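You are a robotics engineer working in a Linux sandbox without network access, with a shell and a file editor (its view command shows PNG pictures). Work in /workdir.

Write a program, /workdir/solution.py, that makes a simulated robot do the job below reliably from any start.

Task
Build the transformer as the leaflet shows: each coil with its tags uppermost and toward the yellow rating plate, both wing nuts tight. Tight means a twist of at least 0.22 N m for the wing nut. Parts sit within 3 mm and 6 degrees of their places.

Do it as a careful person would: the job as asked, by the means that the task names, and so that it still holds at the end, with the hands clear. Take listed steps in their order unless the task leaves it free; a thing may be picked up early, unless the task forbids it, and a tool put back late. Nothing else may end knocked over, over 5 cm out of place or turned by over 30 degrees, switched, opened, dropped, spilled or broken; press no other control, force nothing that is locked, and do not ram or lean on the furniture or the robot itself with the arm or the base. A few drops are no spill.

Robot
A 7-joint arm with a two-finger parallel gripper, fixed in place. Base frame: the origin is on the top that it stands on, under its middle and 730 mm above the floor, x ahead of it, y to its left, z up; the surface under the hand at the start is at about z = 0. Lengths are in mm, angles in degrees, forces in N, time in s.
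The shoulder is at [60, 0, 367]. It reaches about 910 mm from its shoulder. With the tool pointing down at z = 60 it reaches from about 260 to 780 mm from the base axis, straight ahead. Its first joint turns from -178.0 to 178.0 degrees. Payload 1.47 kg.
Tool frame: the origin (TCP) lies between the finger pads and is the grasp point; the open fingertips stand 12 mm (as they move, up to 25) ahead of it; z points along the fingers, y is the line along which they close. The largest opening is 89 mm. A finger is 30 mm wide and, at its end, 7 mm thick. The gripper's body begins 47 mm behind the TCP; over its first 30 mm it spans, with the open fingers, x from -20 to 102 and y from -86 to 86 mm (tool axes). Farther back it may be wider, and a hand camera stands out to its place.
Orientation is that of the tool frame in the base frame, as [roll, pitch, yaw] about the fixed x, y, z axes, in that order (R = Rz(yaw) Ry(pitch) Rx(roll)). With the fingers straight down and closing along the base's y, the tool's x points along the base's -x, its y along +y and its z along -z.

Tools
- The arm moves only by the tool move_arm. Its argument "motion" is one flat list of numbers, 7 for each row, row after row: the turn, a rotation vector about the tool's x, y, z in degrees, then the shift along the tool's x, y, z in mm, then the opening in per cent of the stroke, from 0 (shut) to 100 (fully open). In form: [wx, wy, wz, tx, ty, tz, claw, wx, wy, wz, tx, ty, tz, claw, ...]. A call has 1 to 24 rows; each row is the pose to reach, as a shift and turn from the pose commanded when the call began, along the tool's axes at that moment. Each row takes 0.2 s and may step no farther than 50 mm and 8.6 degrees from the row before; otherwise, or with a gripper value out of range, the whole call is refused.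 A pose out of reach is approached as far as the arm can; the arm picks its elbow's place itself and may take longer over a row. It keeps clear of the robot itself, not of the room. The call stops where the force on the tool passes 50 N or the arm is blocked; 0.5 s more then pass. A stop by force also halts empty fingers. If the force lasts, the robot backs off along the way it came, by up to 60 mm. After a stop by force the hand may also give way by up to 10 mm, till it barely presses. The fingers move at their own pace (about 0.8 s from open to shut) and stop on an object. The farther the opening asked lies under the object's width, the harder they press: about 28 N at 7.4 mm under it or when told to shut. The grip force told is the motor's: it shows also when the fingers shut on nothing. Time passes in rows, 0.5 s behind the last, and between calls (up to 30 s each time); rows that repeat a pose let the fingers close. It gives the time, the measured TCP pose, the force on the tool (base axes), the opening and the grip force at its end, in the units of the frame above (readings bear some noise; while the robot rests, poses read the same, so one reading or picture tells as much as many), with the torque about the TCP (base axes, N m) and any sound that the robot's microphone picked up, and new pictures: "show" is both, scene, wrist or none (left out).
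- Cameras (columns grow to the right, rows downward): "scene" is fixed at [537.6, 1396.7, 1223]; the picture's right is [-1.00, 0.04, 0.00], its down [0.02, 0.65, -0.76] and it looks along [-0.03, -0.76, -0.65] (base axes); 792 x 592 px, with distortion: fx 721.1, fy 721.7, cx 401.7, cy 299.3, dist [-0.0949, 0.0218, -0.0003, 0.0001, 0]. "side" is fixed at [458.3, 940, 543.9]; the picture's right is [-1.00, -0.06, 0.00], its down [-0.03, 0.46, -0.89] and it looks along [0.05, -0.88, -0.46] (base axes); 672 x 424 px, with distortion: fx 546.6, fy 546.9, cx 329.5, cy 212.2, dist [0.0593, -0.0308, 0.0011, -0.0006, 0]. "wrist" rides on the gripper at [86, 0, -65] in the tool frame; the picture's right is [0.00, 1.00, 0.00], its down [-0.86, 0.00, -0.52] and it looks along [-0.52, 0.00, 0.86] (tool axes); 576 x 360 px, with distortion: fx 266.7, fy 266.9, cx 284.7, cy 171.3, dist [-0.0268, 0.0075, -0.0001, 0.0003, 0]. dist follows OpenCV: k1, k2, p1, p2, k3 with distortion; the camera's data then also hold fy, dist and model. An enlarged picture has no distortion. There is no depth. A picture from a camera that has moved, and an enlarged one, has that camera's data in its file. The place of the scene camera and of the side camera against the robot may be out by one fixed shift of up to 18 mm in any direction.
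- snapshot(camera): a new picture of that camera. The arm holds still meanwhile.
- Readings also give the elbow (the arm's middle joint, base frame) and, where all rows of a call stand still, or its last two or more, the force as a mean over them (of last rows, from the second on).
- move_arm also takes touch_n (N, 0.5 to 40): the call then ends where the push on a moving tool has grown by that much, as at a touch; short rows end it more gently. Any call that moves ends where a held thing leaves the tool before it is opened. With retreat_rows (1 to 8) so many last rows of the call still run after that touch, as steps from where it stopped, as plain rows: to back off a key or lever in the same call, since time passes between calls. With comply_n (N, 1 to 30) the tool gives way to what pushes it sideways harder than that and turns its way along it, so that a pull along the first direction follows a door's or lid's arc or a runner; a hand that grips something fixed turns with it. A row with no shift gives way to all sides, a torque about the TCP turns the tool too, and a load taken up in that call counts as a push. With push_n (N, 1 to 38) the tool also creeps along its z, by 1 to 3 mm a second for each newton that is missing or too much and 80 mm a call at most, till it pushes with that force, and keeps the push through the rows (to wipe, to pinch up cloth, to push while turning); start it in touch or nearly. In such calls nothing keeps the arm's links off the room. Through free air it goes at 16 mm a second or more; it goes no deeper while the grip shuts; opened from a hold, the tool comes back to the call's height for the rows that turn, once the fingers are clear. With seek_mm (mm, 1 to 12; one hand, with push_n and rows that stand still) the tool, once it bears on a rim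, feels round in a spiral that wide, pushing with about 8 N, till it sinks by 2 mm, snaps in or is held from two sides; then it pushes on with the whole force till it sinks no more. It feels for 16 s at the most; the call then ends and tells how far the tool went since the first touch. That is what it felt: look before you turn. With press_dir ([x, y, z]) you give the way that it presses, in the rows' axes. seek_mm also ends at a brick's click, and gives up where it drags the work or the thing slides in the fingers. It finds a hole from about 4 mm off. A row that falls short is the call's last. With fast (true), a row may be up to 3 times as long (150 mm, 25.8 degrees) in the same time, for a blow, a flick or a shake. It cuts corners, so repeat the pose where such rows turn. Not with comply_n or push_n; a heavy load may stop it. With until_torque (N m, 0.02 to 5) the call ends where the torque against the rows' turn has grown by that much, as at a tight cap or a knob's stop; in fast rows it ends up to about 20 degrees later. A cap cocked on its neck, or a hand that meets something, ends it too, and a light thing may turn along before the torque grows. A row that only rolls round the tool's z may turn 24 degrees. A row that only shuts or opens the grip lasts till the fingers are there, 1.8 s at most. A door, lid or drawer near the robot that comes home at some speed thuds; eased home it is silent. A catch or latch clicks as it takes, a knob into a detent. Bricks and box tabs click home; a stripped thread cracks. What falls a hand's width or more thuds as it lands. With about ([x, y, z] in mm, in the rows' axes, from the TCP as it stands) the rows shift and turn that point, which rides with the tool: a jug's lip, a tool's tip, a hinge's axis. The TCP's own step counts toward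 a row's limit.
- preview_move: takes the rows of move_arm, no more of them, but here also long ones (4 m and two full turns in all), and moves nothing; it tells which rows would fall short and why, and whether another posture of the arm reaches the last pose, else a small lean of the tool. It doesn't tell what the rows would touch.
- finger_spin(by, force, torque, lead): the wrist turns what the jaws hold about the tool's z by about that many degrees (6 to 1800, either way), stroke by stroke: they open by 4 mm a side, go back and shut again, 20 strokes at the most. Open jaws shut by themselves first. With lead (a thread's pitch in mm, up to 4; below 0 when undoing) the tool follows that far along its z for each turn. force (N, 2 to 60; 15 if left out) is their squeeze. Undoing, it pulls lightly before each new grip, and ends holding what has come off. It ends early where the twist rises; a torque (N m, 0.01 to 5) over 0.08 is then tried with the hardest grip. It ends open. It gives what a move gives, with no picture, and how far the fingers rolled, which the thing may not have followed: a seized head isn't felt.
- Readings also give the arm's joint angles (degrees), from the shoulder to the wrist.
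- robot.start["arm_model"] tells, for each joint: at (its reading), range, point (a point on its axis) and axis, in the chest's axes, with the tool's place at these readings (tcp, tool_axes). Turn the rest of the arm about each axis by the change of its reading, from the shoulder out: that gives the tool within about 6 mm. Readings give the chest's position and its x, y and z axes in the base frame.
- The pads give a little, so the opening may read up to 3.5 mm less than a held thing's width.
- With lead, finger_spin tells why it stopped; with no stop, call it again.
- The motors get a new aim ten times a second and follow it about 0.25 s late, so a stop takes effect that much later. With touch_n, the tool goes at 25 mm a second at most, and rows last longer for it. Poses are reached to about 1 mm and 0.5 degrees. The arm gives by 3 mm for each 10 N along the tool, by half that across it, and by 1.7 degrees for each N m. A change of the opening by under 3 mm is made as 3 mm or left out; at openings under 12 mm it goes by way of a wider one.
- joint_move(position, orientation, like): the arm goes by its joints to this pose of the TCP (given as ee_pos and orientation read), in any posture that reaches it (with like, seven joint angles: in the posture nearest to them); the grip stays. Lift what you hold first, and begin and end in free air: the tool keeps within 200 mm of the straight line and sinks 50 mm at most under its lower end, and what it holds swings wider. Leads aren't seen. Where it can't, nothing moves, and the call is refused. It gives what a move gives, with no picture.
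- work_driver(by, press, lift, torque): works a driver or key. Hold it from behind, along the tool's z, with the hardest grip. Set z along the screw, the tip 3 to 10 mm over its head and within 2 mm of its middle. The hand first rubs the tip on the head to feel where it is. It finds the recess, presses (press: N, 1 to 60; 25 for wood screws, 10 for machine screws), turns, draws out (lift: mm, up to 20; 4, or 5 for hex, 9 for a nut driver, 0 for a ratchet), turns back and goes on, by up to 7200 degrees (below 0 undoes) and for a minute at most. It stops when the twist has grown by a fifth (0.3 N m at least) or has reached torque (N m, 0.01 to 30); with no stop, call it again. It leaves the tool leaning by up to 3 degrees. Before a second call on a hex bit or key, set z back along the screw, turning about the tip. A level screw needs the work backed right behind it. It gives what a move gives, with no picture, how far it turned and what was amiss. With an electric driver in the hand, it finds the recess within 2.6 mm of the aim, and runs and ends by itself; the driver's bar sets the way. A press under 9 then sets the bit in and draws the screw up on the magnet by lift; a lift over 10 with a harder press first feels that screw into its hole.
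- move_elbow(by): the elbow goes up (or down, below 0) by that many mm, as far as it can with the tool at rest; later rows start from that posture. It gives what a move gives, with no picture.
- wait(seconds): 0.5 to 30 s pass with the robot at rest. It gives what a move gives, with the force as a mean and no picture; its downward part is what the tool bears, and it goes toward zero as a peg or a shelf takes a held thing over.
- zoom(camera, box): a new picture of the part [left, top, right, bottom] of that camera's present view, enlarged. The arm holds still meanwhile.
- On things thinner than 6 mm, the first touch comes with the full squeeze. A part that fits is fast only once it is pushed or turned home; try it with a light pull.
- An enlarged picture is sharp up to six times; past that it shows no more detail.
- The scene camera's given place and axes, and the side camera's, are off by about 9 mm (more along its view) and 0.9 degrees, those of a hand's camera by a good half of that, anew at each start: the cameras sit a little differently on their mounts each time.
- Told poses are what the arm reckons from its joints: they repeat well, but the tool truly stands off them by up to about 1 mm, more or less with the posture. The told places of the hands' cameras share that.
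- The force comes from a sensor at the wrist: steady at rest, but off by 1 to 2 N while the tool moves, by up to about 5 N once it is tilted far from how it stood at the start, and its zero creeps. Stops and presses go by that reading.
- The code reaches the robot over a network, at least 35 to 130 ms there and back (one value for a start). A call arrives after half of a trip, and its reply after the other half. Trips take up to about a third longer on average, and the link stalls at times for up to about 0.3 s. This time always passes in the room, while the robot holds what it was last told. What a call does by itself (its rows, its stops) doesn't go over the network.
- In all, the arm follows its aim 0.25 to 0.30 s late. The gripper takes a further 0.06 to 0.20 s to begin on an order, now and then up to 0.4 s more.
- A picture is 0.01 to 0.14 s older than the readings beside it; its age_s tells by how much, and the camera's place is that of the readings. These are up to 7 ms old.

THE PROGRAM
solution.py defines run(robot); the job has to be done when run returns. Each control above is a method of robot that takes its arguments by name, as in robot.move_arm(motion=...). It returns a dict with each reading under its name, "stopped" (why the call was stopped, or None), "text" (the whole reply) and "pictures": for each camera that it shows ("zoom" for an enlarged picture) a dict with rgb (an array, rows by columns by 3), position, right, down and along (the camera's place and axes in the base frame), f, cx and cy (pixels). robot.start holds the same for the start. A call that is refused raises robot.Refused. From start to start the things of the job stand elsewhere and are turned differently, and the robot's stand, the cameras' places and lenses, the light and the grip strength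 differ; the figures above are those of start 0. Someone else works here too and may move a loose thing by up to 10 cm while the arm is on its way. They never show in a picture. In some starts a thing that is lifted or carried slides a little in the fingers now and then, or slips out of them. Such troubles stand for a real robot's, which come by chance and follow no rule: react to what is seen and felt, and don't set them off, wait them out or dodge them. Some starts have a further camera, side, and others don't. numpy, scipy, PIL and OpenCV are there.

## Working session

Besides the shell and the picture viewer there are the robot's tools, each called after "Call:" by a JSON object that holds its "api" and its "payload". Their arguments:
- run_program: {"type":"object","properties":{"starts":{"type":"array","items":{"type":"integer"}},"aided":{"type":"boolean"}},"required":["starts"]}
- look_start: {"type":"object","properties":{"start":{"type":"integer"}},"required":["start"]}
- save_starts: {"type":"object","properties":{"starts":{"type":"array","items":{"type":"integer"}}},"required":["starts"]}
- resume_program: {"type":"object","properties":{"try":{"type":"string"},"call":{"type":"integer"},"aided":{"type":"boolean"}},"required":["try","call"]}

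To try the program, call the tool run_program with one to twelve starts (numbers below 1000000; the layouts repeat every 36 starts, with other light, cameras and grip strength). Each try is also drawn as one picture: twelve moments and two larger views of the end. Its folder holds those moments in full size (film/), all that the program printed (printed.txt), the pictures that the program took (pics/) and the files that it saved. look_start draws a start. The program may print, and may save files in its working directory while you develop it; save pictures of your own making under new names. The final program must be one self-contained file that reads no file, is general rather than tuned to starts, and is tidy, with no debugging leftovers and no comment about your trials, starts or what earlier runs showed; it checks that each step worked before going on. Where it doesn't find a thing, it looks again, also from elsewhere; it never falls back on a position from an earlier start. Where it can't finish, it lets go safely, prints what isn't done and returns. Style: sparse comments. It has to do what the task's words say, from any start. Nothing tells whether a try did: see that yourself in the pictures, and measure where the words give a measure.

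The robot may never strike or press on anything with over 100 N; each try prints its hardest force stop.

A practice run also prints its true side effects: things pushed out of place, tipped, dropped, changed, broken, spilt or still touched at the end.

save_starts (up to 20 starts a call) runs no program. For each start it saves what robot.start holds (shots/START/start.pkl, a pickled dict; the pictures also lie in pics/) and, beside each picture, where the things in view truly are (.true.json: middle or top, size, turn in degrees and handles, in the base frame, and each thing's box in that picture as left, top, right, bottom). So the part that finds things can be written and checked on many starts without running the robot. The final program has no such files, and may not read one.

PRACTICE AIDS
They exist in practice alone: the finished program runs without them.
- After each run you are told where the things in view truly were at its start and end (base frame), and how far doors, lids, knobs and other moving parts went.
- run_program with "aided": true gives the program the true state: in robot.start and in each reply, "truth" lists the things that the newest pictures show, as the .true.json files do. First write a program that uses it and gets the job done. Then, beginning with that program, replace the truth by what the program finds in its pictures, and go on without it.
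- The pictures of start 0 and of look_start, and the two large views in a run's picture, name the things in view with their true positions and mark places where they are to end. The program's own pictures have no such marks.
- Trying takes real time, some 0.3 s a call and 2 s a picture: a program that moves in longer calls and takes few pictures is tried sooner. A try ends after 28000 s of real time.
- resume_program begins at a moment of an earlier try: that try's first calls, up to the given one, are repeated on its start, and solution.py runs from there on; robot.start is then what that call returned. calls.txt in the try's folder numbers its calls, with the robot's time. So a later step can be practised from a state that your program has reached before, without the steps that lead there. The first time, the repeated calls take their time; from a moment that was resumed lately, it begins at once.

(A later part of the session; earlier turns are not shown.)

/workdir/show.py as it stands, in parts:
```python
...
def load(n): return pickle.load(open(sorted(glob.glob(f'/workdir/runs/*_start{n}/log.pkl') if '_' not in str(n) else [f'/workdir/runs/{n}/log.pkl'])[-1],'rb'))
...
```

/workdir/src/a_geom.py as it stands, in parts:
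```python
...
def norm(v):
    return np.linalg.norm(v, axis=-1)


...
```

```bash
cd /workdir && ls runs | tr '\n' ' '; ls runs/018_start11; cat tab.txt | head -50
```

```text
002_start1 004_start0 005_start0 006_start0 007_start0 008_start0 009_start0 010_start0 010_start31 011_start12 011_start30 011_start31 012_start0 012_start31 013_start3 014_start3 015_start11 015_start3 016_start11 017_start11 018_start11 018_start3 019_start11 calls.txt
debug.txt
dev.pkl
film
film.png
pics
printed.txt
solution.py
== start 0 [461.4, -33.4, 277.1] ['scene', 'wrist', 'side'] 16
   clamp strap [222.0, -205.0, 20.0] r=302 [112.0, 30.0, 5.0] -43.0 0 [17.0, 22.0] 
   coil board [626.0, 223.0, 10.0] r=664 [260.0, 220.0, 20.0] -135.0 0 [0.0, 20.0] 
   green coil [295.0, -150.0, 21.0] r=330 [50.0, 61.0, 24.0] -133.0 0 [9.0, 33.0] 
   green coil [617.0, 178.0, 21.0] r=642 [50.0, 61.0, 24.0] -144.0 0 [9.0, 33.0] 
   laminated yoke [735.0, 151.0, 16.0] r=750 [97.0, 25.0, 24.0] 48.0 21 [0.0, 31.0] 
   transformer core [445.0, 50.0, 70.0] r=447 [160.0, 110.0, 141.0] -135.0 0 [0.0, 141.0] 
   transformer leaflet [565.0, -187.0, 133.0] r=595 [420.0, 193.0, 265.0] -132.0 0 [0.0, 265.0] 
   wing nut [193.0, -265.0, 11.0] r=327 [38.0, 15.0, 21.0] -160.0 0 [0.0, 21.0] 
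   wing nut [787.0, 295.0, 8.0] r=840 [38.0, 15.0, 21.0] 141.0 90 [0.0, 15.0] 
   yellow coil [377.0, -113.0, 24.0] r=393 [50.0, 61.0, 30.0] -167.0 0 [9.0, 39.0] 
   yellow coil [685.0, 393.0, 19.0] r=789 [50.0, 61.0, 30.0] -172.0 8 [-1.0, 40.0] 
   yoke board [252.0, -116.0, 10.0] r=277 [260.0, 220.0, 20.0] -133.0 0 [0.0, 20.0] 
== start 1 [379.9, 94.7, 371.3] ['scene', 'wrist', 'side'] 15
   clamp strap [298.0, -131.0, 20.0] r=325 [112.0, 30.0, 5.0] -6.0 0 [17.0, 22.0] 
   green coil [321.0, -43.0, 21.0] r=323 [50.0, 61.0, 24.0] -96.0 0 [9.0, 33.0] 
   green coil [390.0, 678.0, 12.0] r=782 [50.0, 61.0, 24.0] 120.0 0 [0.0, 24.0] 
   laminated yoke [202.0, 640.0, 19.0] r=671 [97.0, 25.0, 24.0] -37.0 10 [0.0, 37.0] 
   transformer core [280.0, 250.0, 70.0] r=375 [160.0, 110.0, 141.0] -90.0 0 [0.0, 141.0] 
   transformer leaflet [563.0, 365.0, 133.0] r=670 [420.0, 193.0, 265.0] -88.0 0 [0.0, 265.0] 
   wing nut [390.0, -48.0, 7.0] r=392 [38.0, 15.0, 21.0] -137.0 88 [-6.0, 21.0] 
   wing nut [408.0, 558.0, 8.0] r=691 [38.0, 15.0, 21.0] 92.0 90 [0.0, 15.0] 
   yellow coil [351.0, 24.0, 24.0] r=351 [50.0, 61.0, 30.0] 83.0 0 [9.0, 39.0] 
   yellow coil [385.0, 480.0, 24.0] r=615 [50.0, 61.0, 30.0] -174.0 0 [9.0, 39.0] 
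   yoke board [267.0, -43.0, 10.0] r=270 [260.0, 220.0, 20.0] -96.0 0 [0.0, 20.0] 
== start 2 [453.5, 91.9, 268.2] ['scene', 'wrist', 'side'] 14
   clamp strap [99.0, -361.0, 20.0] r=374 [112.0, 30.0, 5.0] -45.0 0 [17.0, 22.0] 
   coil board [484.0, 81.0, 10.0] r=490 [260.0, 220.0, 20.0] -135.0 0 [0.0, 20.0] 
   green coil [173.0, -307.0, 21.0] r=352 [50.0, 61.0, 24.0] -135.0 0 [9.0, 33.0] 
   green coil [567.0, 200.0, 19.0] r=601 [50.0, 61.0, 24.0] -29.0 11 [0.0, 38.0] 
   laminated yoke [643.0, 97.0, 21.0] r=650 [97.0, 25.0, 24.0] 25.0 0 [9.0, 33.0] 
   transformer core [304.0, -92.0, 70.0] r=317 [160.0, 110.0, 141.0] -135.0 0 [0.0, 141.0] 
   wing nut [98.0, -446.0, 8.0] r=456 [38.0, 15.0, 21.0] 150.0 90 [0.0, 15.0] 
   wing nut [487.0, 139.0, 17.0] r=506 [38.0, 15.0, 21.0] 122.0 90 [9.0, 24.0] 
   yellow coil [278.0, -301.0, 21.0] r=409 [50.0, 61.0, 30.0] -127.0 11 [0.0, 43.0] 
   yellow coil [572.0, -18.0, 20.0] r=572 [50.0, 61.0, 30.0] 97.0 10 [-1.0, 42.0] 
== start 3 [134.3, -403.8, 274.1] ['scene', 'wrist', 'side'] 15
   clamp strap [99.0, -361.0, 20.0] r=374 [112.0, 30.0, 5.0] -45.0 0 [17.0, 22.0] 
   green coil [173.0, -307.0, 21.0] r=352 [50.0, 61.0, 24.0] -135.0 0 [9.0, 33.0] 
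   green coil [595.0, 75.0, 21.0] r=599 [50.0, 61.0, 24.0] 58.0 0 [9.0, 33.0] 
   laminated yoke [578.0, 196.0, 21.0] r=610 [97.0, 25.0, 24.0] 59.0 0 [9.0, 33.0] 
   transformer core [304.0, -92.0, 70.0] r=317 [160.0, 110.0, 141.0] -135.0 0 [0.0, 141.0] 
   transformer leaflet [387.0, -365.0, 133.0] r=531 [420.0, 193.0, 265.0] -141.0 0 [0.0, 265.0] 
   wing nut [25.0, -286.0, 20.0] r=287 [38.0, 15.0, 21.0] -135.0 0 [9.0, 30.0] 
   wing nut [393.0, 151.0, 8.0] r=421 [38.0, 15.0, 21.0] -59.0 86 [-6.0, 22.0] 
   yellow coil [39.0, -437.0, 15.0] r=438 [50.0, 61.0, 30.0] 27.0 0 [0.0, 30.0] 
   yellow coil [500.0, 29.0, 24.0] r=500 [50.0, 61.0, 30.0] -91.0 0 [9.0, 39.0] 
   yoke board [131.0, -272.0, 10.0] r=301 [260.0, 220.0, 20.0] -135.0 0 [0.0, 20.0] 
== start 4 [311.2, -216.4, 340.7] ['scene', 'wrist', 'side'] 15
   clamp strap [109.0, -312.0, 20.0] r=330 [112.0, 30.0, 5.0] -46.0 0 [17.0, 22.0] 
```

```bash
cd /workdir && cat > /tmp/dist.py <<'E'
import pickle,glob,numpy as np,sys
for f in sorted(glob.glob('runs/*/dev.pkl')):
    D=pickle.load(open(f,'rb')); seen={}
    for i,c in enumerate(D['calls']):
        tr=c[2].get('truth')
        if not tr: continue
        for t in tr:
            p=np.array(t['centre']); L=seen.setdefault(t['name'],[])
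            if any(np.linalg.norm(p-q)<4 for q,_ in L): continue
            L.append((p,i))
    print(f, {k:[(tuple(int(v) for v in p),i) for p,i in L if p[2]<30 or 'core' in k or 'leaf' in k] for k,L in seen.items() if len([1 for p,i in L if p[2]<30 or 'core' in k or 'leaf' in k])>{'fibre collar':4,'wing nut':2,'yellow coil':2,'green coil':2}.get(k,1)})
E
python /tmp/dist.py; cat runs/018_start11/printed.txt | tail -20; tail -5 runs/018_start11/calls.txt
```

```text
runs/012_start0/dev.pkl {}
runs/012_start31/dev.pkl {}
runs/013_start3/dev.pkl {}
runs/014_start3/dev.pkl {'yellow coil': [((500, 29, 24), 0), ((39, -437, 15), 0), ((393, 266, 29), 136), ((392, 266, 15), 137)]}
runs/015_start11/dev.pkl {'yellow coil': [((717, 205, 20), 0), ((301, -196, 24), 0), ((767, 196, 15), 138)]}
runs/015_start3/dev.pkl {'yellow coil': [((500, 29, 24), 0), ((39, -437, 15), 0), ((72, -429, 20), 146)]}
runs/018_start11/dev.pkl {'yellow coil': [((717, 205, 20), 0), ((301, -196, 24), 0), ((373, -157, 15), 123)]}
runs/018_start3/dev.pkl {'green coil': [((595, 75, 21), 0), ((173, -307, 21), 0), ((195, -356, 21), 239), ((393, 268, 28), 366), ((391, 269, 12), 367)]}
runs/019_start11/dev.pkl {'wing nut': [((582, 354, 8), 0), ((93, -206, 20), 0), ((381, 310, 24), 25), ((381, 309, 11), 26)]}
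TROUBLE set_down no place to put the part down
TROUBLE set_down no place to put the part down
TROUBLE set_down no place to put the part down
TROUBLE set_down no place to put the part down
TROUBLE set_down no place to put the part down
TROUBLE set_down no place to put the part down
TROUBLE set_down no place to put the part down
TROUBLE set_down no place to put the part down
TROUBLE set_down no place to put the part down
TROUBLE set_down no place to put the part down
TROUBLE set_down no place to put the part down
TROUBLE set_down no place to put the part down
TROUBLE set_down no place to put the part down
 = f(self, *a, **k)
             ~^^^^^^^^^^^^^^^
  File "solution.py", line 1921, in install
    raise GiveUp(f'the {seat.kind.name} would not go on')
<run_path>.GiveUp: the wing nut would not go on

t=532 real=901 cpu=133 calls=378
374 527.4 s joint_move
375 527.5 s zoom
376 530.1 s joint_move
377 532.5 s joint_move
378 532.6 s zoom
```

```bash
cd /workdir && grep -n '^\[2[23][0-9] \|^\[24[0-9] ' runs/018_start3/debug.txt | cut -c1-190; echo; grep  '^\[1[12][0-9] ' runs/018_start11/debug.txt | cut -c1-190; python - <<'E'
import pickle
D=pickle.load(open('runs/018_start3/dev.pkl','rb'))
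for i,c in enumerate(D['calls'][225:245],226):
    r=c[2]; print(i,c[0],r.get('time_s'),r.get('ee_pos'),[t['centre'] for t in r.get('truth',[]) if 'green' in t['name']])
E
```

```text
176:[220 314s] core True [303.7 -91.8  -0.3] -135.1 d [-0.2 -0.8 -0. ] s0.56 p93
177:[221 315s] slide_on slide 5 lean 1 off [  0.4   0.1 108.1]
178:[222 317s] lower -> short -0.0 z 119.2 F [0.1 0.1 0.1]
179:[223 319s] lower -> short -0.4 z 97.3 F [0.  0.2 0.2]
180:[223 319s] slide_on -> True
181:[223 319s] put_on -> True
182:[226 323s] check_seated -> [-0.6  0.3  0.9] [ 0.3  0.3 -0. ] m82 s0.71 p94
183:[226 323s] install ======== green coil -36 78
184:[226 323s] choose -> green coil [ 172.9 -308.6   21.6] tilt 1 yaw -135 m223 s0.82 p[29, 36] cost 6 X lean 0 tcp [ 176.8 -312.5   34.2] open 64 slant 0
185:[232 332s] add green coil [ 172.5 -307.9   21.3] tilt 0 yaw -135 m263 s0.82 p[29, 36, 95]
186:[232 332s] review 96
187:[234 336s] approach -> cost 3 X lean 0 tcp [ 176.4 -311.8   33.8] open 64 slant 0
188:[235 339s] lower -> short -0.3 z 33.5 F [0.  0.  0.3]
189:[239 343s] hold True held [-0.7  0.  24.3] rot [0.3 0.5 0.3] w 50.0 moved [0.1 0.5] s0.73 p98
190:[239 343s] take -> held [-0.7  0.  24.3] rot [0.3 0.5 0.3] w 50.0
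191:[240 345s]   stop: joint_move the held thing left the tool; the commanded pose is now the measured o  [ 0.8 -1.7  4.8]
192:[241 346s] put_on TROUBLE the part slipped out
193:[242 348s] look_about (['green coil'], array([ 190.5, -355.4,  238.7]))
194:[243 350s] look_at -> (True, (array([ 190.5, -355.4,    0. ]), -35, 380))
195:[243 350s] review 99
196:[245 350s] add green coil [ 194.3 -356.7   21.3] tilt 1 yaw -165 m154 s0.78 p[100]
197:[245 350s] choose -> green coil [596.4  75.4  21.6] tilt 1 yaw 58 m229 s0.87 p[11, 21] cost 6 X lean 0 tcp [591.7  78.4  34.2] open 64 slant 0
198:[249 359s] add green coil [597.1  74.4  21.3] tilt 1 yaw 58 m226 s0.84 p[11, 21, 101]
199:[249 359s] review 102

[112 172s] check_seated -> [-0.4  0.5  1.3] [ 0. -0.  0.] m108 s0.80 p59
[112 172s] install ======== yellow coil -36 42
[112 172s] choose -> yellow coil [ 301.1 -196.1   24.3] tilt 1 yaw -142 m310 s0.84 p[27, 36] cost 13 X lean 0 tcp [ 304.5 -200.5   33.8] open 64 slant 0
[116 178s] add yellow coil [ 300.3 -196.    24.3] tilt 1 yaw -142 m274 s0.82 p[27, 36, 60]
[116 178s] review 61
[118 182s] approach -> cost 10 X lean 0 tcp [ 303.7 -200.4   33.9] open 64 slant 0
[119 185s] lower -> short 0.9 z 34.8 F [0.2 0.  0.2]
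[123 188s] hold True held [ 0.5  0.1 25.1] rot [-0.1 -0.   0.1] w 49.9 moved [0.3 0.1] s0.75 p63
[123 188s] take -> held [ 0.5  0.1 25.1] rot [-0.1 -0.   0.1] w 49.9
[124 190s]   stop: joint_move the held thing left the tool; the commanded pose is now the measured o  [5.9 3.2 4.8]
[125 191s] put_on TROUBLE the part slipped out
[126 193s] look_about (['yellow coil'], array([390.8, -89.3, 180.1]))
[127 195s] look_at -> (True, (array([390.8, -89.3,   0. ]), -35, 380))
[127 195s] review 64
[129 195s] add yellow coil [ 373.3 -156.9   15.8] tilt 1 yaw -105 m247 s0.80 p[65]
[129 195s] choose -> yellow coil [ 373.3 -156.9   15.8] tilt 1 yaw -105 m247 s0.80 p[65] cost 17 X lean 0 tcp [ 378.7 -158.4   38.3] open 64 slant 0
226 zoom None None [[595.0, 75.0, 21.0], [173.0, -307.0, 21.0]]
227 joint_move 325.6 [474.7, -170.1, 207.2] [[595.0, 75.0, 21.0], [173.0, -307.0, 21.0]]
228 joint_move 327.4 [465.4, -267.1, 263.6] [[595.0, 75.0, 21.0], [173.0, -307.0, 21.0]]
229 joint_move 329.2 [390.8, -177.6, 283.7] [[595.0, 75.0, 21.0], [173.0, -307.0, 21.0]]
230 joint_move 331.0 [176.9, -312.4, 89.3] [[595.0, 75.0, 21.0], [173.0, -307.0, 21.0]]
231 move_arm 332.2 [177.0, -312.1, 89.1] [[595.0, 75.0, 21.0], [173.0, -307.0, 21.0]]
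232 zoom None None [[595.0, 75.0, 21.0], [173.0, -307.0, 21.0]]
233 zoom None None [[595.0, 75.0, 21.0], [173.0, -307.0, 21.0]]
234 move_arm 336.2 [176.1, -311.5, 88.9] [[595.0, 75.0, 21.0], [173.0, -307.0, 21.0]]
235 move_arm 339.3 [176.3, -312.6, 33.5] [[595.0, 75.0, 21.0], [173.0, -307.0, 21.0]]
236 zoom None None [[595.0, 75.0, 21.0], [173.0, -307.0, 21.0]]
237 move_arm 341.0 [176.4, -312.3, 33.5] [[595.0, 75.0, 21.0], [172.0, -308.0, 21.0]]
238 move_arm 342.8 [175.6, -311.5, 88.5] [[595.0, 75.0, 21.0], [172.0, -307.0, 76.0]]
239 zoom None None [[595.0, 75.0, 21.0], [172.0, -307.0, 76.0]]
240 joint_move 345.0 [191.7, -359.0, 242.6] [[595.0, 75.0, 21.0], [195.0, -356.0, 21.0]]
241 move_arm 346.1 [190.5, -355.4, 238.7] [[595.0, 75.0, 21.0], [195.0, -356.0, 21.0]]
242 move_arm 348.1 [190.5, -355.3, 238.6] [[595.0, 75.0, 21.0], [195.0, -356.0, 21.0]]
243 joint_move 349.6 [170.2, -430.9, 272.8] [[595.0, 75.0, 21.0], [195.0, -356.0, 21.0]]
244 zoom None None [[595.0, 75.0, 21.0], [195.0, -356.0, 21.0]]
245 zoom None None [[595.0, 75.0, 21.0], [195.0, -356.0, 21.0]]
```

```bash
cd /workdir && cat ed.py resume.py build.sh; grep -h check_seated runs/*/debug.txt | cut -c1-120; head -3 runs/019_start11/calls.txt; tail -2 runs/019_start11/calls.txt
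```

```text
def sub(f,a,b,n=1):
    f='/workdir/src/'+f if '/' not in f and f!='dev_tail.py' else f
    s=open(f).read(); assert s.count(a)>=1,(f,a); open(f,'w').write(s.replace(a,b,n))
def between(f,a,b,new):
    f='/workdir/src/'+f if '/' not in f and f!='dev_tail.py' else f
    s=open(f).read(); i=s.index(a); j=s.index(b,i+1) if b else len(s); open(f,'w').write(s[:i]+new+s[j:])
"""resume.py RUN SEAT [extra.py]: builds a solution that resumes RUN at the start of that seat's install"""
import sys,pickle,base64,glob,os
D=pickle.load(open(f'/workdir/runs/{sys.argv[1]}/dev.pkl','rb')); k=int(sys.argv[2])
e=[e for e in D['events'] if e[0]=='state' and len(e[1]['built'])==k][0]
src=''.join(open(f).read() for f in sorted(glob.glob('/workdir/src/*.py')))
tail=open('/workdir/dev_tail.py').read().replace('#MORE',f'''
import base64
def _explore(b):
    st = pickle.loads(base64.b64decode({base64.b64encode(pickle.dumps(e[1]))!r})); KN = {{k.name: k for k in KINDS}}
    b.core, b.room, b.leaflet, b.boards, b.arm.mount = st['core'], st['room'], st['leaflet'], st['boards'], st['mount']
    b.things = [Thing(KN[t['kind']], t['pose'], [], t['merit'], t['share']) for t in st['things']]
    b.built = [(KN[k], T) for k, T in st['built']]; DEV['explored'] = state(b); b.arm.opening = b.arm.width
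Bench.explore = _explore; Arm.unwind = lambda a: None
_install = Job.install
Job.install = lambda j, s: _install(j, s) if SEATS.index(s) >= {k} else None
'''+(open(sys.argv[3]).read() if len(sys.argv)>3 else ''))
open('/workdir/solution.py','w').write(src+tail)
n=e[2]
while D['calls'][n-1][0]=='zoom': n-=1
print('resume at call',n)
#!/bin/sh
cd /workdir
if [ "$1" = final ]; then cat src/*.py > solution.py; else cat src/*.py dev_tail.py $1 > solution.py; fi
python -c "import ast;ast.parse(open('/workdir/solution.py').read())"
[82 131s] check_seated -> [ 0.5 -0.   3.1] [ 0.3 -3.4  0.7] m107 s0.80 p50
[108 166s] check_seated -> [0.1 0.4 2.9] [-0.2 -0.2 -1.4] m104 s0.79 p59
[175 246s] check_seated -> [0.7 0.4 3.3] [ 1.3  0.2 -0.2] m154 s0.73 p90
[199 278s] check_seated -> [-0.1  0.4  2.9] [-0.2  0.1  0.1] m158 s0.76 p99
[83 135s] check_seated -> [-0.2 -0.1  1.1] [ 0.6  0.1 -0. ] m110 s0.81 p50
[107 169s] check_seated -> [-0.5  0.6  1.6] [ 0.  -0.2  0.1] m112 s0.81 p59
[133 200s] check_seated -> [-0.5  0.2  0.7] [ 0.4 -0.1  0.6] m177 s0.79 p68
[179 268s] check_seated -> [0.1 0.1 0.7] [ 0.3  0.3 -1. ] m221 s0.83 p86
[203 303s] check_seated -> [0.3 0.7 1.2] [ 0.3  0.  -0.6] m99 s0.77 p95
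[83 134s] check_seated -> [-0.4  0.4  1.5] [ 1.  -0.   0.5] m115 s0.83 p50
[109 170s] check_seated -> [-0.4 -0.2  1. ] [-0.3 -0.3 -0.3] m102 s0.77 p59
[135 203s] check_seated -> [-0.2  0.6  1. ] [ 0.5  0.3 -1.8] m138 s0.70 p68
[87 137s] check_seated -> [-0.1 -0.   1.4] [ 0.7 -0.  -0.3] m111 s0.81 p50
[112 172s] check_seated -> [-0.4  0.5  1.3] [ 0. -0.  0.] m108 s0.80 p59
[153 231s] check_seated -> [ 0.2 -0.1  1. ] [ 0.9 -0.   2.1] m186 s0.81 p74
[179 270s] check_seated -> [0.5 0.3 0.7] [ 0.3  0.3 -0.4] m224 s0.83 p83
[216 317s] check_seated -> [-0.4  0.3  1.2] [ 0.2  0.2 -0.1] m115 s0.84 p98
[247 360s] check_seated -> [-0.4 -0.1  1.3] [ 0.5 -0.2 -0.4] m94 s0.73 p107
[274 395s] check_seated -> [ 0.6 -0.1  0.9] [ 0.5  0.1 -0.6] m251 s0.86 p116
[304 430s] check_seated -> [-0.3  0.   0.5] [ 0.5 -0.   0.5] m241 s0.85 p131
[329 461s] check_seated -> [-0.1  0.3 -0.1] [1.1 0.8 0.2] m112 s0.82 p140
[353 491s] check_seated -> [ 0.2 -0.2 -0.7] [ 0.1  0.2 -0. ] m116 s0.84 p149
[86 132s] check_seated -> [-0.4  0.5  1.1] [ 1.   0.3 -0.7] m114 s0.82 p49
[109 166s] check_seated -> [-0.4  0.3  0.9] [-0.2 -0.1  0.9] m105 s0.78 p58
[135 199s] check_seated -> [0.5 0.7 1.1] [ 0.8  0.2 -0.7] m151 s0.73 p67
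[159 232s] check_seated -> [-0.4 -0.8  0.5] [-0.6  0.  -0.1] m163 s0.75 p76
[201 288s] check_seated -> [-0.5 -1.5  0.9] [-0.1 -0.8 -0.8] m-31 s0.24 p85
[226 323s] check_seated -> [-0.6  0.3  0.9] [ 0.3  0.3 -0. ] m82 s0.71 p94
[153 728s] check_seated -> [0.4 0.1 0.9] [ 1.6 -1.  46.7] m50 s0.71 p14
1 3.2 s joint_move
2 4.9 s move_elbow
3 6.9 s joint_move
528 761.3 s move_arm
529 762.6 s move_arm
```

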